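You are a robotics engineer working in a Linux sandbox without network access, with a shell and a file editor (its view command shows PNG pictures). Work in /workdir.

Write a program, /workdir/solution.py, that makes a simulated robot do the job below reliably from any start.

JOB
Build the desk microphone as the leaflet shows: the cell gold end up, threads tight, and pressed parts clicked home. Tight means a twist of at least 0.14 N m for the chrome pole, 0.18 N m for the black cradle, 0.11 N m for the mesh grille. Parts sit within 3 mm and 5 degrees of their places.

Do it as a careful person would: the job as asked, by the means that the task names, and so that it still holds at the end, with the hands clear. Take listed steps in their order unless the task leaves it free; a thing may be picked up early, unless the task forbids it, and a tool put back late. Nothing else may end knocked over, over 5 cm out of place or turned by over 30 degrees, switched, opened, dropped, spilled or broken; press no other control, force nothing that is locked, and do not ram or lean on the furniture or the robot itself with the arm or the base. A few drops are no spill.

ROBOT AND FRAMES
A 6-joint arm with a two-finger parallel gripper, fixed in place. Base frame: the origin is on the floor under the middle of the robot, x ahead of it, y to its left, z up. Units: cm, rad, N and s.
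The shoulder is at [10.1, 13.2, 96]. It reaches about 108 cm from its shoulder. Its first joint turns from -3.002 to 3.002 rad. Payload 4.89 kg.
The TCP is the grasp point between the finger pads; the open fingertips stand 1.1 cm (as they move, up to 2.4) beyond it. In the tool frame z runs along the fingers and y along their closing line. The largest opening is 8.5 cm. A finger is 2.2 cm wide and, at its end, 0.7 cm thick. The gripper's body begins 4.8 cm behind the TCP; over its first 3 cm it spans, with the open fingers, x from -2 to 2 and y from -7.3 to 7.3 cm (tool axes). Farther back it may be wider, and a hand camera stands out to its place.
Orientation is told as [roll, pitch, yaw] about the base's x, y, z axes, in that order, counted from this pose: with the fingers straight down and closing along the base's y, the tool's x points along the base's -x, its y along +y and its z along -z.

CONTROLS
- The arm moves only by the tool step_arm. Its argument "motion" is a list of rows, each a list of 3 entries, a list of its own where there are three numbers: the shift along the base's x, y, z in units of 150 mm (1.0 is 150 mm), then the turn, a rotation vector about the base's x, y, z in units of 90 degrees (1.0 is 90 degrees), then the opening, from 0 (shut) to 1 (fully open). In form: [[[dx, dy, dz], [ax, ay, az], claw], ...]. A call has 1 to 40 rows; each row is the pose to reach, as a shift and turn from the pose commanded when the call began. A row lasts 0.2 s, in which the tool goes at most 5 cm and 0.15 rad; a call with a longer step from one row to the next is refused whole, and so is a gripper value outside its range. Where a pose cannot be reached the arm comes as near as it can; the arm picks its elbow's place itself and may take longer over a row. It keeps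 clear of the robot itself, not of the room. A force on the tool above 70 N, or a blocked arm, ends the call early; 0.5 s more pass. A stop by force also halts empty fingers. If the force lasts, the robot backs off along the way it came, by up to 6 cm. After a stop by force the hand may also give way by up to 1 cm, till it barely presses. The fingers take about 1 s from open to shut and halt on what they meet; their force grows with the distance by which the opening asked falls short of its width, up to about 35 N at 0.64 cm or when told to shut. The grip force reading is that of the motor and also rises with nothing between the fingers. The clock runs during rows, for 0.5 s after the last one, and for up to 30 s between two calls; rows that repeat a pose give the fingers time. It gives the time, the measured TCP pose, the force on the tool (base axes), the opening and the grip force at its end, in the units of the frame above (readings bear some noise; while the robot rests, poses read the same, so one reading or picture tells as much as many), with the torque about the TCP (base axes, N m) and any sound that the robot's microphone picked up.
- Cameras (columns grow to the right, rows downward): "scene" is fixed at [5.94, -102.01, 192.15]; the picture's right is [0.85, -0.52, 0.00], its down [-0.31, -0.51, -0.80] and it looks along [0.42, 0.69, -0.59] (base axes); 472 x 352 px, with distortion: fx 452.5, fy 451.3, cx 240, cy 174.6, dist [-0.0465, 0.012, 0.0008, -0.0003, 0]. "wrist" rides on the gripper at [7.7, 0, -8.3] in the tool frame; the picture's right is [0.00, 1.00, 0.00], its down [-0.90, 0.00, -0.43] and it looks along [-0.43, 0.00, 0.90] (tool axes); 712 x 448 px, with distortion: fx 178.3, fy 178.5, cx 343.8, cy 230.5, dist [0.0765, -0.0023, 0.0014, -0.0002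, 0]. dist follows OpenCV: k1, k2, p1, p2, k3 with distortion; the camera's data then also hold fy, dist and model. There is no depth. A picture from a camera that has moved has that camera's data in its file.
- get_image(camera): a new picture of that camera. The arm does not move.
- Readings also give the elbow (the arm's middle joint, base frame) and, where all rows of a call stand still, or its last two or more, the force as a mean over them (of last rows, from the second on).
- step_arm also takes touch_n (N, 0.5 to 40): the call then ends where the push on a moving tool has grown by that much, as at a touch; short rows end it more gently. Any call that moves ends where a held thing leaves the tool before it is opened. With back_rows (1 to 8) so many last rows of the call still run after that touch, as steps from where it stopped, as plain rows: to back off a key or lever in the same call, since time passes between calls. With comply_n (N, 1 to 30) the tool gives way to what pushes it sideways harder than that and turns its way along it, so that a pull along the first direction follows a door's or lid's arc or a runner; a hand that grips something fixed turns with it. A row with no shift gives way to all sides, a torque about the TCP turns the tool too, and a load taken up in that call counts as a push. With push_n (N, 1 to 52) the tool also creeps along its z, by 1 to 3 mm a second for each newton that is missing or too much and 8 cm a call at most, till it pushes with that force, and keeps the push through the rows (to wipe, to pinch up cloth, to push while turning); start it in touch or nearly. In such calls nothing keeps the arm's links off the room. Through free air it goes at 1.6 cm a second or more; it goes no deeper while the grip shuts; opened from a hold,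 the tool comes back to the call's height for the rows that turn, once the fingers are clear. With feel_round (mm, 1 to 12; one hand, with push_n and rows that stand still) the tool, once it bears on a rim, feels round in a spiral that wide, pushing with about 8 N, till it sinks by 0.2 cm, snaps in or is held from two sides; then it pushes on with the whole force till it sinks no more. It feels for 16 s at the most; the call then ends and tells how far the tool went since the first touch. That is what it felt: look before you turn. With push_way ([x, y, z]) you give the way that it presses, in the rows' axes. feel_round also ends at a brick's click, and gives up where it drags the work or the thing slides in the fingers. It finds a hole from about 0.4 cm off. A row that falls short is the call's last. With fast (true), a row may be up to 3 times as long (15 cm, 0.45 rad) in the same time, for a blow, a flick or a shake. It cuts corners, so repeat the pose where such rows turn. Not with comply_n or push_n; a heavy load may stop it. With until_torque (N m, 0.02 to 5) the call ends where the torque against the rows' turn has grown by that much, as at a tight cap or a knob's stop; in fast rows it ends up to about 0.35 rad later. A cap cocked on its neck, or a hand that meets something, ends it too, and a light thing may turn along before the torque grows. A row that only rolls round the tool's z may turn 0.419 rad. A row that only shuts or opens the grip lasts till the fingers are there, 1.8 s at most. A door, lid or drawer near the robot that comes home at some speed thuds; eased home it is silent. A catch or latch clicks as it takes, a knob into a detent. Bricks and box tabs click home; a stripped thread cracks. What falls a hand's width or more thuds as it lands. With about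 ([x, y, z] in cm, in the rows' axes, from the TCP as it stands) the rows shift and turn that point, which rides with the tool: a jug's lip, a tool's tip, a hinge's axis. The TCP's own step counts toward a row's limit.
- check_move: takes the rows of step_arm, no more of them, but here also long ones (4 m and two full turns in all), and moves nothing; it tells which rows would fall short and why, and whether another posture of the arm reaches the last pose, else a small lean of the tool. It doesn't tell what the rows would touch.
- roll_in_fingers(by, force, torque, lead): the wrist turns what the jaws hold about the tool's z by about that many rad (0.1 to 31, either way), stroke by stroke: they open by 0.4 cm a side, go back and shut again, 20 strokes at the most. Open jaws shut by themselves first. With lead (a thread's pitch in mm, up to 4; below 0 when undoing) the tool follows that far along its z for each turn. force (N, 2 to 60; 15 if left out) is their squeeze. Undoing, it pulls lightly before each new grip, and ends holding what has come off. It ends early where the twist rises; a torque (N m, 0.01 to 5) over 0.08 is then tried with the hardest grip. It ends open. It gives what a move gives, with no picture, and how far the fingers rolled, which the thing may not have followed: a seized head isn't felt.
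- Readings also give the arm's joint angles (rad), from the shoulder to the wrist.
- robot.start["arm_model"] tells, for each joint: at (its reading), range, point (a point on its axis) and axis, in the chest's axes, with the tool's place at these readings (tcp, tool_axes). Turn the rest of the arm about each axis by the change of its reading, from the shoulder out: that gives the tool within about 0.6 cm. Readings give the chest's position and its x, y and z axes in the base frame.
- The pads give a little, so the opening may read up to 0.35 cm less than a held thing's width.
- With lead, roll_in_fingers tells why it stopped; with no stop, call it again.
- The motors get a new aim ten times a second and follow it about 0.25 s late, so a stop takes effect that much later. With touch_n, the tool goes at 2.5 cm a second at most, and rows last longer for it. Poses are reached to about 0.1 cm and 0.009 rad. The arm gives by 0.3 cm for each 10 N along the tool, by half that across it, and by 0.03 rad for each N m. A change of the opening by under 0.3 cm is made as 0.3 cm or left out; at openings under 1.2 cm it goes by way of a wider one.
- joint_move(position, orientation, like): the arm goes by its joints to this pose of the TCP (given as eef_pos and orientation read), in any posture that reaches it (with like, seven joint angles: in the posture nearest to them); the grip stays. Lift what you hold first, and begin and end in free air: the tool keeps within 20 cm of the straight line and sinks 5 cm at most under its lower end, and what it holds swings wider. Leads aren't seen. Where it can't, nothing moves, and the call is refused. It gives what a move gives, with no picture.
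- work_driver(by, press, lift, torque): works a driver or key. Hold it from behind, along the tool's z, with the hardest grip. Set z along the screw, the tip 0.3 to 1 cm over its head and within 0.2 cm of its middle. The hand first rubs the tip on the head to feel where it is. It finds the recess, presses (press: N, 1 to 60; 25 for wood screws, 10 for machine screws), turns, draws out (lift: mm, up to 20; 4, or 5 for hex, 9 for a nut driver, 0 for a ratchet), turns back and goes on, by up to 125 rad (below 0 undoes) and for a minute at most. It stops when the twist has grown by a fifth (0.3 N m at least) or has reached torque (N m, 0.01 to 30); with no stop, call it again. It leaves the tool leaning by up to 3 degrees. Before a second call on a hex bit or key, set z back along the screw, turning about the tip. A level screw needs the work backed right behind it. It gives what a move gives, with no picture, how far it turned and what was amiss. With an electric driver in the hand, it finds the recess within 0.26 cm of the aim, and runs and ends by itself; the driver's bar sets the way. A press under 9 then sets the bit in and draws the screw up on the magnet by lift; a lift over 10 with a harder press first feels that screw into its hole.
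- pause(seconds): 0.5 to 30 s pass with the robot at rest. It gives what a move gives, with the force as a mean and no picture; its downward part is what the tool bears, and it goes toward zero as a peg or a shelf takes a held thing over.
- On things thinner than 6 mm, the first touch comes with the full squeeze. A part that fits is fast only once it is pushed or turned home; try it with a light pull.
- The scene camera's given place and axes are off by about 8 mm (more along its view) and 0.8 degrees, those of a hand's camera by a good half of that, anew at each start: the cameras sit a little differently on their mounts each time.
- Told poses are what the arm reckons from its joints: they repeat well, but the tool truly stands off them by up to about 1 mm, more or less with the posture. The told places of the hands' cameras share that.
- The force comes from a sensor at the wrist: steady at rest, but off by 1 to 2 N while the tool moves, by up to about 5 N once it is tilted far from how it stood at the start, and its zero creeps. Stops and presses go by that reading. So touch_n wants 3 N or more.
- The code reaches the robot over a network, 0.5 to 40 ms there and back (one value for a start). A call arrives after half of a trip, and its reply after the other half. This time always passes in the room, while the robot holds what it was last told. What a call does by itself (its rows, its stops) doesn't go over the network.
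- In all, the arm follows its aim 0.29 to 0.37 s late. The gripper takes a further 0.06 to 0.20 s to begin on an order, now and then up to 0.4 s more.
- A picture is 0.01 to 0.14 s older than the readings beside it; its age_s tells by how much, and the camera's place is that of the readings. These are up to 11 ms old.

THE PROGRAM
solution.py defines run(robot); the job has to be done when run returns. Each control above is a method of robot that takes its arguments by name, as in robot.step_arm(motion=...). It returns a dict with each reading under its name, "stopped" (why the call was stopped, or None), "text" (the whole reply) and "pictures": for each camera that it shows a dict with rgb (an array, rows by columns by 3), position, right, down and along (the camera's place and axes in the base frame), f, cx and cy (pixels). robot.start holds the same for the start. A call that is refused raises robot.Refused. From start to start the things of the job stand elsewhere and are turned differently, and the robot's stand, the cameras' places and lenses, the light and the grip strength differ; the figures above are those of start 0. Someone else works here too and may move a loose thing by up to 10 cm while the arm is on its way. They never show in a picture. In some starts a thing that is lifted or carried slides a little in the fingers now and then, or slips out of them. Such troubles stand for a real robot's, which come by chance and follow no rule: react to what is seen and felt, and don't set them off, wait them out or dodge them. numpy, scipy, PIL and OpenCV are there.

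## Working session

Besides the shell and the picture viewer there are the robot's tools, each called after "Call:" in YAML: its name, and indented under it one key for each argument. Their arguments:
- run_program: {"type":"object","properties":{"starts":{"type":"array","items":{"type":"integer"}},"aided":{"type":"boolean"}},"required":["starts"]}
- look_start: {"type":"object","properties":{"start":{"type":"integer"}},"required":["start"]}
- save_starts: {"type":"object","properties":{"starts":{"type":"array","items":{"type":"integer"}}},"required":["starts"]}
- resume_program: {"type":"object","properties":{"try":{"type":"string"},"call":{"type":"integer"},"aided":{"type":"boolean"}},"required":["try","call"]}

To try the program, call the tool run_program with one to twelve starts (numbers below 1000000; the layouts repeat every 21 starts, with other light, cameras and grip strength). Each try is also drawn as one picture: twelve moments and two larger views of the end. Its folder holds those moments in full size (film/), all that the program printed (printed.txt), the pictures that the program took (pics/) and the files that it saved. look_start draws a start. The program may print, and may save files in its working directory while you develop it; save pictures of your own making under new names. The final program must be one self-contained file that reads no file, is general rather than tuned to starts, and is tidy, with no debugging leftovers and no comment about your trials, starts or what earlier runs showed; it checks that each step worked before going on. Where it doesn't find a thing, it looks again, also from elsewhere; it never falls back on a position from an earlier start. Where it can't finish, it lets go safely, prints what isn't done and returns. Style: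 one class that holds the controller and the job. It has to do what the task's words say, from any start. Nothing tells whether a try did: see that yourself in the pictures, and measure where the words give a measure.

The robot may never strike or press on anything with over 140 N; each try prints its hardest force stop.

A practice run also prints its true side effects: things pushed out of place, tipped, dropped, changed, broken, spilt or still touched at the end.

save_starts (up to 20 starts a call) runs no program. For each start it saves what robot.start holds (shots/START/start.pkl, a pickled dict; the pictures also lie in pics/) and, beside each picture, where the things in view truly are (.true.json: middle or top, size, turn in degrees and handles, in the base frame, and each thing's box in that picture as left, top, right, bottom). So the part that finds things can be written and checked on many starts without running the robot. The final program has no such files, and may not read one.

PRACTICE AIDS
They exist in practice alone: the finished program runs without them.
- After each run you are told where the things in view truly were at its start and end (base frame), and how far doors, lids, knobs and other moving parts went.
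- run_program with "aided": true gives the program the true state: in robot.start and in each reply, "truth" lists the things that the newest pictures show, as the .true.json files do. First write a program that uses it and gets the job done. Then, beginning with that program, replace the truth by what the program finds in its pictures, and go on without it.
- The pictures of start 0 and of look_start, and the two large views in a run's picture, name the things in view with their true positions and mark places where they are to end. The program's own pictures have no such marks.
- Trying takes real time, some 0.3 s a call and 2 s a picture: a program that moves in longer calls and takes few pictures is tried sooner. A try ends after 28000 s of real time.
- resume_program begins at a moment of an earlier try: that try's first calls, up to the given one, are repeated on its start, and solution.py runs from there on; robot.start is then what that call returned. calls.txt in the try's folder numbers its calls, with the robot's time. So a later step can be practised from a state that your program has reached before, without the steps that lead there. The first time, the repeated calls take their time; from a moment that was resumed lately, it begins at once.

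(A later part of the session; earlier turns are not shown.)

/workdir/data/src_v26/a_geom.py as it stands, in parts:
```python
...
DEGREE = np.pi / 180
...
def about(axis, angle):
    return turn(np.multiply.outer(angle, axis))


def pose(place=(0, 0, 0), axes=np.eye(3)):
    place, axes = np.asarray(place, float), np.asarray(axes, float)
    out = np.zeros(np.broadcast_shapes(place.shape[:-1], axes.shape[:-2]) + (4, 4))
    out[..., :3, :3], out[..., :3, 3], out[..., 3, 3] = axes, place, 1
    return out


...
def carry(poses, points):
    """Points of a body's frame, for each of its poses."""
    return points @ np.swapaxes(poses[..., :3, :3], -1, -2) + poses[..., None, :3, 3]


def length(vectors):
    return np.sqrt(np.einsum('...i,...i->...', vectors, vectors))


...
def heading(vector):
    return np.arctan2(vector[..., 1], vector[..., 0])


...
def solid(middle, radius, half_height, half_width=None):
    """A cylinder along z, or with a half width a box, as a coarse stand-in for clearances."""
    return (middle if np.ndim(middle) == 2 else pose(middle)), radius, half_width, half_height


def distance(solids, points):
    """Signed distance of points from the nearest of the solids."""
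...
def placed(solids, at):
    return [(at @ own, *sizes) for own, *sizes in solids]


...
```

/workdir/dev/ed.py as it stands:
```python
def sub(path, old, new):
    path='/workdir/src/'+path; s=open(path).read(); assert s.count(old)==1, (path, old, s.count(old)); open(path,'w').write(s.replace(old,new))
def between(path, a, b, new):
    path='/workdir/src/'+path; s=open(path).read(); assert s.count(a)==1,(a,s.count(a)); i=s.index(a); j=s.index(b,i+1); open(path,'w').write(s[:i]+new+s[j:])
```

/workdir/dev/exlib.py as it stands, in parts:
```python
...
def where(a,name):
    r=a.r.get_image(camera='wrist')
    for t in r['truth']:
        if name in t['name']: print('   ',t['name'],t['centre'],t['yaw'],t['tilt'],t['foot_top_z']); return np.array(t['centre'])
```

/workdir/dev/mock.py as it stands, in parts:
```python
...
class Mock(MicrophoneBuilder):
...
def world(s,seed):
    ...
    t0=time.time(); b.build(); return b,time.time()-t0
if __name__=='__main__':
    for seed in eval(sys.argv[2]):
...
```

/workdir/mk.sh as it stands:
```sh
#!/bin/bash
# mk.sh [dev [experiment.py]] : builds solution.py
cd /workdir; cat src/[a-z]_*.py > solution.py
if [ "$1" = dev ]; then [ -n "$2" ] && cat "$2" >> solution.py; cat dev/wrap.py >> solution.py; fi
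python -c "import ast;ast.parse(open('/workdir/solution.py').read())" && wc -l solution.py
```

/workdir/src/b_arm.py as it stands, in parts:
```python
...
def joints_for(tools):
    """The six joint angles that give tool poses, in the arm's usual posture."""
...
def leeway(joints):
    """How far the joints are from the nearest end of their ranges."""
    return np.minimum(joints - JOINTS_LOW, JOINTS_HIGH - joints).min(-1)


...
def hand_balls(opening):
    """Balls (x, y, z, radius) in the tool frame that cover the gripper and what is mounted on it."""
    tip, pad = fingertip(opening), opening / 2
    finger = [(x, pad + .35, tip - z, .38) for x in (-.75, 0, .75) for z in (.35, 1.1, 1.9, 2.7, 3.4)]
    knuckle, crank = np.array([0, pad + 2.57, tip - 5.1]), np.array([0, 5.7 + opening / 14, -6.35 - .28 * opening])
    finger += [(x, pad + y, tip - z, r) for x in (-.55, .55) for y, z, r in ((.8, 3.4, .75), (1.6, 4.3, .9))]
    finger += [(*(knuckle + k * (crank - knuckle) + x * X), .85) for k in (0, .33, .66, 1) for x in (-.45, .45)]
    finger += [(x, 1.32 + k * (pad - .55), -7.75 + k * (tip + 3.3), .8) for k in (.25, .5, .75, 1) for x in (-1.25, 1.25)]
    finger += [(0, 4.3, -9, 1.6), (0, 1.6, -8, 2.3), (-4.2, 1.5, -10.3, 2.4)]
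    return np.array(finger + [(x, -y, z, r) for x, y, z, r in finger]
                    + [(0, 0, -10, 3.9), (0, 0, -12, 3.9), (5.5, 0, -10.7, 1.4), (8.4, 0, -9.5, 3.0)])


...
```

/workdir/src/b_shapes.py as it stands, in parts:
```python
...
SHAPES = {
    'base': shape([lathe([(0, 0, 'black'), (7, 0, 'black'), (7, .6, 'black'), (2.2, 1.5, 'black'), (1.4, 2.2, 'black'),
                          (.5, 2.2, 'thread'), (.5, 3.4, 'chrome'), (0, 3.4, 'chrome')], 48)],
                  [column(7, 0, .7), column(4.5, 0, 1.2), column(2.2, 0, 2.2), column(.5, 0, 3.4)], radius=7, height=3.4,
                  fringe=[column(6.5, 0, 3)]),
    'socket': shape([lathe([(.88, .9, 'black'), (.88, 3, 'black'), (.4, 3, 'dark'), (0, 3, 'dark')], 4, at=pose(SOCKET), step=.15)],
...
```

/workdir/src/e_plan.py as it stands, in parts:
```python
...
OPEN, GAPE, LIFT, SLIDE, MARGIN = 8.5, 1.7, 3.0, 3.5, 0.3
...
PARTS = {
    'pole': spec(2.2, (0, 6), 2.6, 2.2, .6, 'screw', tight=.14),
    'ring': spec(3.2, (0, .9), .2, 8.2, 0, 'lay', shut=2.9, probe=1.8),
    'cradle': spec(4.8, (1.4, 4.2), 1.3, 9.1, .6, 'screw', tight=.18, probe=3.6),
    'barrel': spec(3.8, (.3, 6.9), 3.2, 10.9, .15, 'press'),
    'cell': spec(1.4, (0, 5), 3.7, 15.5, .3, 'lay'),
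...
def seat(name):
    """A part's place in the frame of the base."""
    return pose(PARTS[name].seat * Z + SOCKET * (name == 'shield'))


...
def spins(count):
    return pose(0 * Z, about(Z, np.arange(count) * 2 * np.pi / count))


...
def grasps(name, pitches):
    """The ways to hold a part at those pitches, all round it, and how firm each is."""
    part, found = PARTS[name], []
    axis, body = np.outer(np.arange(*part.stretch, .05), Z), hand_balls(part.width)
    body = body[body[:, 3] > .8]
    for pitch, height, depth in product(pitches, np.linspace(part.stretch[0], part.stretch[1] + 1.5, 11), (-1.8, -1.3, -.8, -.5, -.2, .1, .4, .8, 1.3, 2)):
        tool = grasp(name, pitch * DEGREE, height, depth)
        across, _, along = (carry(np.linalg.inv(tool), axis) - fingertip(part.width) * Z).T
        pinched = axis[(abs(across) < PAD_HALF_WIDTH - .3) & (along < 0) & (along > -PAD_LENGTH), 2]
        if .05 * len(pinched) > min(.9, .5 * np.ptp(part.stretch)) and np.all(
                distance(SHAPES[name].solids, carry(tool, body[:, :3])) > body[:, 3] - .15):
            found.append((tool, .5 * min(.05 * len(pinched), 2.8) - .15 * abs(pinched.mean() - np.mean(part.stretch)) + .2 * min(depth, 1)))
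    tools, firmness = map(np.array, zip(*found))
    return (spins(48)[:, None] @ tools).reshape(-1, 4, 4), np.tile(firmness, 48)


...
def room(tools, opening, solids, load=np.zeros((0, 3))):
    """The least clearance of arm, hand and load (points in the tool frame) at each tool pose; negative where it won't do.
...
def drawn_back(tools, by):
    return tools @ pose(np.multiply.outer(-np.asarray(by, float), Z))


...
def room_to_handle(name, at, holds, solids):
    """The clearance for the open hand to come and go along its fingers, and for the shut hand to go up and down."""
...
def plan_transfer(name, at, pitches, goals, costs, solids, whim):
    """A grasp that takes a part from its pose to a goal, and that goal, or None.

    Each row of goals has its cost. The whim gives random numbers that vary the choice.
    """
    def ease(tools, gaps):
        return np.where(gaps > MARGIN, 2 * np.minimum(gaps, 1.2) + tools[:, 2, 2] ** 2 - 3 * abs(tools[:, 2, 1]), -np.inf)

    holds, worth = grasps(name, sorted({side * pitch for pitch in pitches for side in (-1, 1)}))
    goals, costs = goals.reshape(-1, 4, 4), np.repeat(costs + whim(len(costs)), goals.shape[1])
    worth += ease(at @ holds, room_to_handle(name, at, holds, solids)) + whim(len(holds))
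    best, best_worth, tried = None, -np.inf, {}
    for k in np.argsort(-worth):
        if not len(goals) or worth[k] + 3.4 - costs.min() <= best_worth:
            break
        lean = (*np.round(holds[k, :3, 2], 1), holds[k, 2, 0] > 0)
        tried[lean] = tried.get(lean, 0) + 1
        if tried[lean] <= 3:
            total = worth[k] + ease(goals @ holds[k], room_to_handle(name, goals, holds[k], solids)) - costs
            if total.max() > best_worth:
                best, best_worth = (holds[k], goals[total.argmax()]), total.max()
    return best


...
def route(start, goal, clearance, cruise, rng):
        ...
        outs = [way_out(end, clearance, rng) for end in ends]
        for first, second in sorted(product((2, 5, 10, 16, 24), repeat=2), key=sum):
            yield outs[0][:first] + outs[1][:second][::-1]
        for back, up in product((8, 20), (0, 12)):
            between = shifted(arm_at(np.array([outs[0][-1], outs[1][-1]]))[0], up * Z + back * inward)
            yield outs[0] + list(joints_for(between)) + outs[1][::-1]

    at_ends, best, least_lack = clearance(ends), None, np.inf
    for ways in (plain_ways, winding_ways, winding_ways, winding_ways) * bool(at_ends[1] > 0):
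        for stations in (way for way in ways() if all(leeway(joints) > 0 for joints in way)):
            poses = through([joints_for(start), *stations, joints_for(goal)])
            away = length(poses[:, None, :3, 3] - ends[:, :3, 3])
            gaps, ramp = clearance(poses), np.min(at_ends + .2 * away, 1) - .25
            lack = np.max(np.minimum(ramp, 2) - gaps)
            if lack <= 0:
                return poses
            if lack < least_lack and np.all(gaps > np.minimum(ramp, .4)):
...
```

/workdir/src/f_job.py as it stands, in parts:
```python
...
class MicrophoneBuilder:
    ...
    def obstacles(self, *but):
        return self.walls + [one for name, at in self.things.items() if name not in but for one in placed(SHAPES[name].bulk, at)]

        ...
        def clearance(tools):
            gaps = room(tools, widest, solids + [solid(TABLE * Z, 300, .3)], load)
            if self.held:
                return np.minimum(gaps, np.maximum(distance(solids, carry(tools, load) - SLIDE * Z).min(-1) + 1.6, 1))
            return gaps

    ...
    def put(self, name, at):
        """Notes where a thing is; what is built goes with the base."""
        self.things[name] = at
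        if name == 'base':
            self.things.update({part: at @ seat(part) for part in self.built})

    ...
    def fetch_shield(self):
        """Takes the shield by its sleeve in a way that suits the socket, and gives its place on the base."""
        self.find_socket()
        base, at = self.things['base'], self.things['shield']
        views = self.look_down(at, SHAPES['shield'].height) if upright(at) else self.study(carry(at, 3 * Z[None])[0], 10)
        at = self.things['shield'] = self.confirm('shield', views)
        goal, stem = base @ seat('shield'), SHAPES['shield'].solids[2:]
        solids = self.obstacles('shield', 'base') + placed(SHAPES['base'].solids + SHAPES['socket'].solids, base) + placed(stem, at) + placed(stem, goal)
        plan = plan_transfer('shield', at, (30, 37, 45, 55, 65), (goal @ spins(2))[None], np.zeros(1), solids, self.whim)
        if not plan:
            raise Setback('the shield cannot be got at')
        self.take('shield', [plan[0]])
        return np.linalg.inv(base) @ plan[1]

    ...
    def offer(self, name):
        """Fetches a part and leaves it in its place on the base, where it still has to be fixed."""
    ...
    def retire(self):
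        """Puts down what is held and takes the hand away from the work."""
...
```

```bash
cd /workdir/dev; cat > t38.py <<'E'
from mock import *
import mock
s=11
A,at=world(s,0); base=A['base']; sh=A['shield']
T={n:a for n,a in A.items() if n not in PARTS and n!='base'}; T.update({n:base@seat(n) for n in list(PARTS)[:-1]})
goal,stem=base@seat('shield'),SHAPES['shield'].solids[2:]
S=[o for n,a in T.items() for o in placed(SHAPES[n].bulk,a)]+placed(SHAPES['base'].solids+SHAPES['socket'].solids,base)
for p in (45,55):
    holds,w=grasps('shield',[p])
    g=room_to_handle('shield',goal,holds,S+placed(stem,goal))
    ks=[room_to_handle('shield',a,holds,S+placed(stem,a)) for a in sh@spins(2)]; k=np.maximum(*ks)
    for i in np.argsort(-g)[:8]:
        t=goal@holds[i]; hb=hand_balls(1.6); d=distance(placed(stem,goal),carry(t,hb[:,:3]))-hb[:,3]-.05*np.maximum(length(hb[:,:3])-5,0)
        out=[]
        for a in sh@spins(2):
            out.append({n:round(float(room((a@holds[i])[None],3.3,placed(SHAPES[n].bulk,b))[0]),2) for n,b in T.items() if n in('block','books','leaflet')})
        print(p,np.round(holds[i][:3,3],1),'dir %.0f'%(heading(holds[i][:3,2])/DEGREE),'g %.2f'%g[i],'ks',np.round([x[i] for x in ks],2),'ball',hb[d.argmin()],round(d.min(),2),out)
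E
OMP_NUM_THREADS=1 python t38.py
```

```text
45 [-0.  -0.8  3.6] dir 90 g -0.01 ks [-0.65 -0.35] ball [ -4.2  -1.5 -10.3   2.4] 0.56 [{'block': -0.16, 'leaflet': 5.26, 'books': -0.65}, {'block': -0.35, 'leaflet': 3.15, 'books': 3.15}]
45 [-0.  -0.3  4. ] dir 90 g -0.03 ks [-0.23 -0.03] ball [ -4.2  -1.5 -10.3   2.4] -0.03 [{'block': 0.24, 'leaflet': 6.47, 'books': -0.23}, {'block': -0.03, 'leaflet': 3.17, 'books': 3.17}]
45 [ 0.1 -0.8  3.6] dir 98 g -0.03 ks [-0.65 -0.38] ball [ -4.2   1.5 -10.3   2.4] 0.51 [{'block': -0.16, 'leaflet': 5.26, 'books': -0.65}, {'block': -0.38, 'leaflet': 3.78, 'books': 3.78}]
45 [-0.1 -0.8  3.6] dir 82 g -0.03 ks [-0.65 -0.38] ball [ -4.2  -1.5 -10.3   2.4] 0.51 [{'block': -0.16, 'leaflet': 5.26, 'books': -0.65}, {'block': -0.38, 'leaflet': 2.89, 'books': 2.89}]
45 [-0.  -0.3  3.5] dir 90 g -0.04 ks [-0.68 -0.48] ball [ -4.2  -1.5 -10.3   2.4] 0.26 [{'block': -0.21, 'leaflet': 5.12, 'books': -0.68}, {'block': -0.48, 'leaflet': 3.17, 'books': 3.17}]
45 [-0.3  1.1  3.9] dir -75 g -0.04 ks [-0.83 -0.29] ball [ -4.2   1.5 -10.3   2.4] 0.55 [{'block': 0.19, 'leaflet': 4.73, 'books': 4.73}, {'block': 0.19, 'leaflet': 6.32, 'books': -0.29}]
45 [-0.3 -1.1  3.9] dir 75 g -0.04 ks [-0.2  -0.83] ball [ -4.2  -1.5 -10.3   2.4] 0.55 [{'block': 0.19, 'leaflet': 6.32, 'books': -0.2}, {'block': 0.19, 'leaflet': 2.98, 'books': 2.98}]
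45 [-0.  -1.7  3.5] dir 90 g -0.05 ks [-0.7  -0.28] ball [-0.75  1.15  0.54  0.38] 0.98 [{'block': -0.21, 'leaflet': 5.1, 'books': -0.7}, {'block': -0.21, 'leaflet': 3.11, 'books': 3.11}]
55 [-0.  -1.9  5. ] dir 90 g 0.49 ks [-1.42 -2.83] ball [-0.75 -1.15  2.09  0.38] 0.5 [{'block': 1.46, 'leaflet': 2.94, 'books': -1.42}, {'block': -0.56, 'leaflet': -0.43, 'books': -0.43}]
55 [-0.  -1.9  4.1] dir 90 g 0.49 ks [-2.32 -2.83] ball [-0.75  1.15  1.34  0.38] 0.69 [{'block': 0.24, 'leaflet': 0.24, 'books': -2.32}, {'block': -1.17, 'leaflet': -0.43, 'books': -0.43}]
55 [-0.  -1.9  4.5] dir 90 g 0.49 ks [-1.87 -2.83] ball [-0.75  1.15  1.34  0.38] 0.54 [{'block': 1.01, 'leaflet': 1.59, 'books': -1.87}, {'block': -0.89, 'leaflet': -0.43, 'books': -0.43}]
55 [-0.3 -1.9  5. ] dir 82 g 0.48 ks [-1.42 -1.69] ball [-0.75 -1.15  2.09  0.38] 0.5 [{'block': 1.46, 'leaflet': 2.94, 'books': -1.42}, {'block': -0.64, 'leaflet': -0.61, 'books': -0.61}]
55 [-0.3 -1.9  4.1] dir 82 g 0.48 ks [-2.32 -1.69] ball [-0.75 -1.15  1.34  0.38] 0.69 [{'block': 0.24, 'leaflet': 0.24, 'books': -2.32}, {'block': -1.27, 'leaflet': -0.61, 'books': -0.61}]
55 [-0.3 -1.9  4.5] dir 82 g 0.48 ks [-1.87 -1.69] ball [-0.75 -1.15  1.34  0.38] 0.54 [{'block': 1.01, 'leaflet': 1.59, 'books': -1.87}, {'block': -0.97, 'leaflet': -0.61, 'books': -0.61}]
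55 [-0.  -1.3  4.6] dir 90 g 0.47 ks [-1.82 -2.25] ball [-0.75  1.15  1.34  0.38] 0.49 [{'block': 1.06, 'leaflet': 1.73, 'books': -1.82}, {'block': -1.23, 'leaflet': -0.41, 'books': -0.41}]
55 [-0.  -1.3  4.1] dir 90 g 0.47 ks [-2.27 -2.25] ball [-0.75  1.15  0.54  0.38] 0.56 [{'block': 0.38, 'leaflet': 0.38, 'books': -2.27}, {'block': -1.57, 'leaflet': -0.41, 'books': -0.41}]
```

```bash
cd /workdir/dev; python - <<'E'
from ed import *
sub('e_plan.py','''    body = body[body[:, 3] > .8]
''','''    body = body[body[:, 3] > .8]
    radii = body[:, 3] - .15 + .08 * np.maximum(length(body[:, :3]) - 6, 0)
''')
sub('e_plan.py',"carry(tool, body[:, :3])) > body[:, 3] - .15):","carry(drawn_back(tool, [0, 1.5, 3]), body[:, :3])) > radii):")
sub('f_job.py','''        goal, stem = base @ seat('shield'), SHAPES['shield'].solids[2:]
        solids = self.obstacles('shield', 'base') + placed(SHAPES['base'].solids + SHAPES['socket'].solids, base) + placed(stem, at) + placed(stem, goal)
        plan = plan_transfer('shield', at, (30, 37, 45, 55, 65), (goal @ spins(2))[None], np.zeros(1), solids, self.whim)
''','''        solids = self.obstacles('shield', 'base') + placed(SHAPES['base'].solids + SHAPES['socket'].solids, base)
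        plan = plan_transfer('shield', at, (37, 41, 45, 50, 55, 65, 72), (base @ seat('shield') @ spins(2))[None], np.zeros(1), solids, self.whim)
''')
E
cat > t39.py <<'E'
"""shield stage only, many socket directions"""
from mock import *
import mock
def one(s,seed,yaw):
    class R: start=dict(eef_pos=np.array([58.8,-2.5,111.6]),orientation=np.zeros(3),opening=8.5,contact_force=[0,0,0])
    b=Mock(R); b.things,at=world(s,seed); b.notes=[]; b.rows=b.calls=0; depth,width=20.7,69; b.top=solid(at,depth,0,width)
    b.walls=[solid(at @ pose((depth + 20) * X), 20, 200, 200)] + [solid(at @ pose(side * (width + 19) * Y), 200, 200, 20) for side in (-1, 1)]
    b.built=list(PARTS)[:-1]; B=b.things['base']; b.put('base',B if yaw is None else pose(B[:3,3],about(Z,yaw*DEGREE))); b.name='shield'
    b.find_socket=lambda:None; b.look_down=lambda *a:[]
    try: b.offer('shield'); b.retire(); h=b.hold; return '%.0f'%(np.arccos(-h[2,2])/DEGREE*np.sign(-h[2,0] or 1))+'!'*len(b.notes)
    except Setback as e: return 'X' if 'got at' in str(e) else str(e)[:12].replace(' ','_')
if __name__=='__main__':
    for seed in eval(sys.argv[2]):
      for s in eval(sys.argv[1]):
        A=world(s,seed)[0]; t=time.time()
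        sys.stdout.write('%d/%d gap %.0f yaw %.0f: %s  %.0fs\n'%(s,seed,carry(np.linalg.inv(A['leaflet']),A['base'][None,:3,3])[0,0],heading(A['base'][:3,0])/DEGREE,' '.join(one(s,seed,y) for y in eval(sys.argv[3])),time.time()-t)); sys.stdout.flush()
E
export OMP_NUM_THREADS=1; (python t39.py "range(0,21,2)" [0] "[None,0,20,-20,45,-45,90,-90,135,180]" > /tmp/a.txt & python t39.py "range(1,21,2)" [0] "[None,0,20,-20,45,-45,90,-90,135,180]" > /tmp/b.txt; wait); cat /tmp/a.txt /tmp/b.txt
```

```text
Still running in the background as job /tmp/bash_jobs.1000/f5699a713be5 (pid 7239).
```

```bash
cat /tmp/a.txt /tmp/b.txt
```

```text
0/0 gap -21 yaw -103: 37 there_is_no_ 37 there_is_no_ 45 there_is_no_ 37 37 37 37  57s
2/0 gap -20 yaw -87: 37 there_is_no_ there_is_no_ 37 there_is_no_ 37 37 37 37 37  54s
4/0 gap -20 yaw -87: 37 there_is_no_ X 37 45 37 37 37 37 37  60s
6/0 gap -20 yaw -95: 37 45 there_is_no_ there_is_no_ 45 37 37 37 37 37  57s
8/0 gap -20 yaw -96: 37 45 37 37 41 37 37 37 37 37  63s
10/0 gap -22 yaw 67: 37 41 there_is_no_ 37 45 37 37 37 37 37  60s
12/0 gap -20 yaw -77: 37 there_is_no_ there_is_no_ there_is_no_ 45 there_is_no_ 37 37 37 37  69s
14/0 gap -22 yaw -94: 37 45 50 37 there_is_no_ 37 37 37 37 37  70s
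16/0 gap -20 yaw -100: there_is_no_ 45 45 41 41 there_is_no_ 37 there_is_no_ 37 37  57s
1/0 gap -22 yaw 174: 37 there_is_no_ -65 there_is_no_ 45 there_is_no_ 37 37 37 37  46s
3/0 gap -21 yaw -97: there_is_no_ there_is_no_ there_is_no_ there_is_no_ 45 there_is_no_ there_is_no_ there_is_no_ there_is_no_ there_is_no_  43s
5/0 gap -21 yaw 11: -65 there_is_no_ -65 there_is_no_ 45 there_is_no_ 37 37 37 37  55s
7/0 gap -22 yaw -82: 37 -65 X there_is_no_ 45 37 37 37 37 37  55s
9/0 gap -20 yaw -99: 37 there_is_no_ X there_is_no_ 45 there_is_no_ 37 37 37 37  43s
11/0 gap -21 yaw 14: 37 41 37 there_is_no_ 45 there_is_no_ there_is_no_ 37 there_is_no_ there_is_no_  61s
13/0 gap -19 yaw -91: there_is_no_ 50 X there_is_no_ 45 there_is_no_ there_is_no_ there_is_no_ there_is_no_ there_is_no_  57s
15/0 gap -19 yaw -90: 37 there_is_no_ 45 there_is_no_ there_is_no_ there_is_no_ 37 37 37 37  67s
17/0 gap -20 yaw -54: 37 37 37 37 45 37 45 37 37 37  61s
19/0 gap -20 yaw -79: 37 45 50 41 45 there_is_no_ there_is_no_ 37 37 37  51s
```

```bash
cd /workdir/dev; cat > t40.py <<'E'
from t39 import *
import traceback
_route=dv.route
def r2(start,goal,clearance,cruise,rng):
    t=time.time(); r=_route(start,goal,clearance,cruise,rng); t=time.time()-t
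    if r is None:
        st='/'.join(f.name for f in traceback.extract_stack()[2:-2]); b=sys._getframe(1).f_locals['self']; L=sys._getframe(1).f_locals
        ends=np.array([start,goal])
        sys.stdout.write('   %s %.1fs ends %s pitch %.0f\n'%(st,t,clearance(ends),np.arccos(-goal[2,2])/DEGREE))
        for e in ends:
            d={n:round(float(room(e[None],L['widest'],placed(SHAPES[n].bulk,a),L['load'])[0]),2) for n,a in b.things.items() if n!=b.held}
            sys.stdout.write('      %s q %s %s\n'%(e[:3,3],joints_for(e),sorted(d.items(),key=lambda x:x[1])[:3]))
    return r
dv.route=r2
for s,y in eval(sys.argv[1]): sys.stdout.write('%s %s %s\n'%(s,y,one(s,0,y)))
E
OMP_NUM_THREADS=1 python t40.py "[(3,None),(0,0),(0,-20),(0,-45),(16,None),(11,90),(13,180),(15,45)]"
```

```text
   offer/fetch_shield/take/approach 0.0s ends [18.58 -0.17] pitch 37
      [ 58.8  -2.5 111.6] q [-0.3   0.05  1.59  1.64  1.57 -0.3 ] [('base', 18.58), ('ring', 18.58), ('cell', 18.58)]
      [ 76.89 -20.31  89.32] q [-0.67  0.68  1.41  1.97  0.93 -1.77] [('shield', -0.17), ('block', 4.51), ('books', 6.06)]
3 None there_is_no_
   offer/fetch_shield/take/approach 0.0s ends [17.37 -0.25] pitch 37
      [ 58.8  -2.5 111.6] q [-0.3   0.05  1.59  1.64  1.57 -0.3 ] [('shield', 17.37), ('base', 18.58), ('ring', 18.58)]
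      [ 77.66 -12.92  89.42] q [-0.49  0.92  0.86  1.24  1.19 -2.58] [('shield', -0.25), ('block', 4.6), ('books', 6.25)]
0 0 there_is_no_
   offer/fetch_shield/take/approach 0.0s ends [17.37 -0.08] pitch 37
      [ 58.8  -2.5 111.6] q [-0.3   0.05  1.59  1.64  1.57 -0.3 ] [('shield', 17.37), ('base', 18.58), ('ring', 18.58)]
      [ 78.06 -12.73  89.44] q [-0.47  0.97  0.74  1.15  1.24 -2.68] [('shield', -0.08), ('block', 4.62), ('base', 4.88)]
0 -20 there_is_no_
   offer/fetch_shield/take/approach 0.0s ends [17.37 -0.08] pitch 37
      [ 58.8  -2.5 111.6] q [-0.3   0.05  1.59  1.64  1.57 -0.3 ] [('shield', 17.37), ('base', 18.58), ('ring', 18.58)]
      [ 78.06 -12.73  89.44] q [-0.47  0.97  0.74  1.15  1.24 -2.68] [('shield', -0.08), ('block', 4.62), ('base', 4.88)]
0 -45 there_is_no_
   offer/fetch_shield/take/approach 0.0s ends [18.58 -0.08] pitch 37
      [ 58.8  -2.5 111.6] q [-0.3   0.05  1.59  1.64  1.57 -0.3 ] [('base', 18.58), ('ring', 18.58), ('cell', 18.58)]
      [ 82.1  -23.03  89.44] q [-0.33  0.74  1.46  2.7   2.01  0.67] [('shield', -0.08), ('block', 4.62), ('base', 9.81)]
16 None there_is_no_
   offer/fetch_shield/take/approach 0.0s ends [18.58 -0.17] pitch 37
      [ 58.8  -2.5 111.6] q [-0.3   0.05  1.59  1.64  1.57 -0.3 ] [('base', 18.58), ('ring', 18.58), ('cell', 18.58)]
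      [ 76.18 -20.56  89.32] q [-0.68  0.66  1.45  2.01  0.93 -1.74] [('shield', -0.17), ('block', 4.51), ('books', 7.33)]
11 90 there_is_no_
   offer/fetch_shield/take/approach 0.0s ends [15.22 -0.17] pitch 37
      [ 58.8  -2.5 111.6] q [-0.3   0.05  1.59  1.64  1.57 -0.3 ] [('shield', 15.22), ('base', 18.58), ('ring', 18.58)]
      [ 71.46 -11.47  89.32] q [-0.6   0.46  1.87  2.49  0.94 -1.3 ] [('shield', -0.17), ('block', 4.51), ('books', 7.98)]
13 180 there_is_no_
   offer/fetch_shield/take/approach 0.0s ends [17.1  -0.15] pitch 37
      [ 58.8  -2.5 111.6] q [-0.3   0.05  1.59  1.64  1.57 -0.3 ] [('shield', 17.1), ('base', 18.58), ('ring', 18.58)]
      [ 75.09 -13.45  89.54] q [-0.18  0.71  1.36  1.98  2.21  1.71] [('shield', -0.15), ('cradle', 2.47), ('grille', 2.47)]
15 45 there_is_no_
```

```bash
cd /workdir/dev; python - <<'E'
from ed import *
sub('b_arm.py',"(0, 0, -12, 3.9), (5.5","(0, 0, -12, 3.9), (0, 0, -15, 4.2), (5.5")
sub('f_job.py',"(37, 41, 45, 50, 55, 65, 72)","(38, 41, 45, 50, 55, 60, 66, 72)")
E
export OMP_NUM_THREADS=1; (timeout 560 python t39.py "range(0,21,2)" [0] "[None,0,20,-20,45,-45,90]" > /tmp/a.txt & timeout 560 python t39.py "range(1,21,2)" [0] "[None,0,20,-20,45,-45,90]" > /tmp/b.txt; wait); cat /tmp/a.txt /tmp/b.txt
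```

```text
0/0 gap -21 yaw -103: 38 there_is_no_ 41 38 45 38 38  63s
2/0 gap -20 yaw -87: 38 45 there_is_no_ 38 38 38 38  53s
4/0 gap -20 yaw -87: 38 38 X 38 45 38 38  59s
6/0 gap -20 yaw -95: 38 45 there_is_no_ 38 45 38 38  51s
8/0 gap -20 yaw -96: 38 45 38 38 there_is_no_ 38 38  48s
10/0 gap -22 yaw 67: 38 41 there_is_no_ 38 45 38 38  53s
12/0 gap -20 yaw -77: 38 45 38 38 45 38 38  58s
14/0 gap -22 yaw -94: 38 45 50 38 38 38 38  62s
16/0 gap -20 yaw -100: 38 45 45 41 41 38 38  51s
18/0 gap -21 yaw -154: 38 -60 X 41 45 38 38  47s
20/0 gap -19 yaw -87: 37 50 X there_is_no_ 45 37 there_is_no_ 37 there_is_no_ there_is_no_  59s
1/0 gap -22 yaw 174: 38 45 -60 38 45 38 38  53s
3/0 gap -21 yaw -97: 38 there_is_no_ there_is_no_ 38 45 38 38  48s
5/0 gap -21 yaw 11: -60 there_is_no_ -60 38 45 38 38  57s
7/0 gap -22 yaw -82: 38 -66 X 41 45 38 38  51s
9/0 gap -20 yaw -99: 38 41 X 38 45 38 38  41s
11/0 gap -21 yaw 14: 38 there_is_no_ there_is_no_ 38 45 38 38  50s
13/0 gap -19 yaw -91: 38 50 X 38 45 38 38  57s
15/0 gap -19 yaw -90: 38 45 45 38 41 38 38  56s
17/0 gap -20 yaw -54: 38 38 38 38 45 38 45  48s
19/0 gap -20 yaw -79: 38 45 50 41 45 38 38  48s
```

```bash
cd /workdir/dev; OMP_NUM_THREADS=1 python t40.py "[(0,0),(2,20),(8,45),(3,0),(5,0),(11,0),(11,20)]"; cat > t38.py <<'E'
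from mock import *
import mock
for s in (4,13):
  A,at=world(s,0); base=pose(A['base'][:3,3],about(Z,20*DEGREE)); sh=A['shield']
  T={n:a for n,a in A.items() if n not in PARTS and n!='base'}; T.update({n:base@seat(n) for n in list(PARTS)[:-1]})
  goal=base@seat('shield')
  S=[o for n,a in T.items() for o in placed(SHAPES[n].bulk,a)]+placed(SHAPES['base'].solids+SHAPES['socket'].solids,base)
  print(s,base[:3,3],sh[:3,3],heading(A['leaflet'][:3,0])/DEGREE)
  for p in (38,41,45,50,55,-60,-66,-72):
    holds,w=grasps('shield',[p])
    g=room_to_handle('shield',goal,holds,S)
    k=np.maximum(*[room_to_handle('shield',a,holds,S) for a in sh@spins(2)]); i=np.argmax(np.minimum(g,k))
    t=goal@holds[i]
    d={n:round(float(room(t[None],3.3,placed(SHAPES[n].solids if n=='base' else SHAPES[n].bulk,a))[0]),2) for n,a in T.items()}
    print(p,len(holds)//48,'gmax %.2f kmax %.2f'%(g.max(),k.max()),np.round(holds[i][:3,3],1),'dir %.0f'%(heading(t[:3,2])/DEGREE),'g %.2f k %.2f'%(g[i],k[i]),'leeway %.2f'%leeway(joints_for(t)),sorted(d.items(),key=lambda x:x[1])[:3])
E
OMP_NUM_THREADS=1 python t38.py
```

```text
   offer/fetch_shield/take/approach 0.0s ends [17.37 -0.02] pitch 38
      [ 58.8  -2.5 111.6] q [-0.3   0.05  1.59  1.64  1.57 -0.3 ] [('shield', 17.37), ('base', 18.58), ('ring', 18.58)]
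      [ 77.68 -12.98  89.34] q [-0.49  0.93  0.84  1.22  1.18 -2.59] [('shield', -0.02), ('block', 4.53), ('books', 5.94)]
0 0 there_is_no_
   offer/fetch_shield/take/approach 0.0s ends [18.58 -0.23] pitch 55
      [ 58.8  -2.5 111.6] q [-0.3   0.05  1.59  1.64  1.57 -0.3 ] [('base', 18.58), ('ring', 18.58), ('cell', 18.58)]
      [ 76.6  -26.76  87.81] q [-0.74  1.09  0.66  0.98  0.92  0.56] [('shield', -0.23), ('block', 3.34), ('books', 5.17)]
2 20 there_is_no_
   offer/fetch_shield/take/approach 0.0s ends [18.58 -0.09] pitch 38
      [ 58.8  -2.5 111.6] q [-0.3   0.05  1.59  1.64  1.57 -0.3 ] [('base', 18.58), ('ring', 18.58), ('cell', 18.58)]
      [ 77.33 -31.11  89.25] q [-0.77  0.82  1.14  1.73  0.94 -1.94] [('shield', -0.09), ('block', 4.44), ('books', 5.64)]
8 45 there_is_no_
   offer/fetch_shield/take/approach 0.0s ends [18.58 -0.02] pitch 38
      [ 58.8  -2.5 111.6] q [-0.3   0.05  1.59  1.64  1.57 -0.3 ] [('base', 18.58), ('ring', 18.58), ('cell', 18.58)]
      [ 79.88 -20.58  89.34] q [-0.56  1.12  0.47  1.02  1.22 -2.65] [('shield', -0.02), ('block', 4.53), ('base', 5.47)]
3 0 there_is_no_
   offer/fetch_shield/take/approach 0.0s ends [18.58 -0.02] pitch 38
      [ 58.8  -2.5 111.6] q [-0.3   0.05  1.59  1.64  1.57 -0.3 ] [('base', 18.58), ('ring', 18.58), ('cell', 18.58)]
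      [ 82.98 -12.18  89.34] q [-0.46  1.11  0.5   1.07  1.16 -2.55] [('shield', -0.02), ('block', 4.53), ('books', 5.87)]
5 0 there_is_no_
   offer/fetch_shield/take/approach 0.0s ends [18.58 -0.02] pitch 38
      [ 58.8  -2.5 111.6] q [-0.3   0.05  1.59  1.64  1.57 -0.3 ] [('base', 18.58), ('ring', 18.58), ('cell', 18.58)]
      [ 79.17 -20.93  89.34] q [-0.57  1.07  0.56  1.07  1.2  -2.63] [('shield', -0.02), ('block', 4.53), ('base', 5.86)]
11 0 there_is_no_
   offer/fetch_shield/take/approach 0.0s ends [18.58 -0.32] pitch 55
      [ 58.8  -2.5 111.6] q [-0.3   0.05  1.59  1.64  1.57 -0.3 ] [('base', 18.58), ('ring', 18.58), ('cell', 18.58)]
      [ 77.83 -21.8   87.32] q [-0.69  1.02  0.81  1.11  0.88  0.62] [('shield', -0.32), ('block', 2.85), ('books', 4.68)]
11 20 there_is_no_
4 [84.7 16.6 80. ] [ 78.8 -16.2  80.8] 0.0
38 39 gmax 0.33 kmax 1.56 [-0.  -1.6  4.8] dir 110 g 0.33 k 0.94 leeway 0.27 [('leaflet', 0.52), ('cradle', 0.66), ('ring', 0.76)]
41 40 gmax -0.00 kmax 1.94 [-0.4 -1.5  4.1] dir 95 g -0.00 k 0.22 leeway 0.63 [('ring', -0.54), ('pole', -0.05), ('cradle', 0.17)]
45 35 gmax -0.01 kmax 1.92 [-0.1 -0.8  4.9] dir 102 g -0.01 k 1.12 leeway 0.48 [('ring', -0.36), ('cradle', -0.19), ('pole', 0.35)]
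50 34 gmax 0.23 kmax 1.71 [-0.2  1.8  5.2] dir -63 g 0.23 k 0.42 leeway 0.08 [('ring', 0.6), ('cradle', 0.84), ('grille', 1.01)]
55 34 gmax 0.41 kmax 1.68 [-0.3 -1.9  5. ] dir 102 g 0.41 k 0.61 leeway 0.36 [('leaflet', 0.41), ('ring', 0.8), ('cradle', 1.25)]
-60 34 gmax 0.43 kmax 1.65 [-0.2 -1.8  5.1] dir 102 g 0.43 k 1.65 leeway 0.28 [('ring', 0.78), ('pen pot', 0.89), ('leaflet', 0.92)]
-66 29 gmax 0.43 kmax 1.61 [-0.6 -2.1  3.7] dir 95 g 0.43 k 0.39 leeway 0.27 [('leaflet', 0.76), ('pole', 1.05), ('ring', 1.19)]
-72 29 gmax 0.51 kmax 1.59 [-0.6 -2.2  3.9] dir 95 g 0.51 k 0.78 leeway 0.20 [('leaflet', 0.51), ('pole', 1.22), ('ring', 1.27)]
13 [80.4 16.4 80. ] [73.9 -9.2 80.8] 0.0
38 39 gmax 0.19 kmax 1.56 [-0.  -1.6  5.3] dir 110 g 0.19 k 1.39 leeway 0.64 [('leaflet', 0.19), ('cradle', 0.49), ('ring', 0.76)]
41 40 gmax -0.00 kmax 1.94 [-0.4  1.5  4.1] dir -55 g -0.00 k 0.22 leeway 0.26 [('ring', -0.54), ('pole', -0.05), ('cradle', 0.17)]
45 35 gmax -0.01 kmax 1.92 [-0.1 -0.8  4.9] dir 102 g -0.01 k 1.12 leeway 0.60 [('ring', -0.36), ('cradle', -0.19), ('pole', 0.35)]
50 34 gmax 0.23 kmax 1.71 [-0.2  1.8  4.3] dir -63 g 0.23 k 0.56 leeway 0.07 [('ring', 0.69), ('grille', 0.79), ('pole', 1.1)]
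55 34 gmax 0.04 kmax 1.68 [-0.2 -1.7  5.3] dir 102 g 0.04 k 1.68 leeway 0.47 [('leaflet', 0.04), ('ring', 0.61), ('pen pot', 0.77)]
-60 34 gmax 0.10 kmax 1.65 [-0.5 -2.   3.9] dir 95 g 0.06 k 0.45 leeway 0.35 [('leaflet', 0.67), ('ring', 0.74), ('pole', 0.87)]
-66 29 gmax 0.29 kmax 1.61 [-0.6 -2.1  4.2] dir 95 g 0.29 k 0.84 leeway 0.27 [('leaflet', 0.43), ('ring', 0.89), ('pole', 1.05)]
-72 29 gmax 0.40 kmax 1.59 [-0.9 -2.1  3.5] dir 88 g 0.40 k 0.33 leeway 0.13 [('pole', 0.56), ('leaflet', 0.84), ('ring', 1.15)]
```

```bash
cd /workdir/dev; python - <<'E'
from ed import *
sub('e_plan.py',"bool(at_ends[1] > 0)","bool(at_ends[1] > -.4)")
sub('e_plan.py',"if tried[lean] <= 3:","if tried[lean] <= max(3, 40 // len(goals)):")
sub('e_plan.py',"        return np.where(gaps > MARGIN, 2 * np.minimum(gaps, 1.2) + tools[:, 2, 2] ** 2 - 3 * abs(tools[:, 2, 1]), -np.inf)",
"""        worth = np.interp(gaps, (0, MARGIN, 1.2), (-6, .6, 2.4)) + tools[:, 2, 2] ** 2 - 3 * abs(tools[:, 2, 1])
        return np.where(gaps > 0, worth, -np.inf)""")
E
export OMP_NUM_THREADS=1; (timeout 560 python t39.py "range(0,21,2)" [0] "[None,0,10,20,30,45]" > /tmp/a.txt & timeout 560 python t39.py "range(1,21,2)" [0] "[None,0,10,20,30,45]" > /tmp/b.txt; wait); cat /tmp/a.txt /tmp/b.txt
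```

```text
0/0 gap -21 yaw -103: 38 38 38 38 45 45  107s
2/0 gap -20 yaw -87: 38 45 41 -55 41 38  99s
4/0 gap -20 yaw -87: 38 38 38 38 41 45  105s
6/0 gap -20 yaw -95: 38 45 41 -55 -55 41  101s
8/0 gap -20 yaw -96: 38 38 41 38 41 38  89s
1/0 gap -22 yaw 174: 38 38 41 41 45 45  93s
3/0 gap -21 yaw -97: 38 38 41 -55 38 45  94s
5/0 gap -21 yaw 11: 41 38 41 41 41 45  100s
7/0 gap -22 yaw -82: 38 41 -66 50 50 45  94s
9/0 gap -20 yaw -99: 38 41 38 38 45 45  80s
11/0 gap -21 yaw 14: 38 38 38 38 38 45  93s
```

```bash
cd /workdir; pkill -f t39.py; ./mk.sh dev
```

```text
1491 solution.py
```

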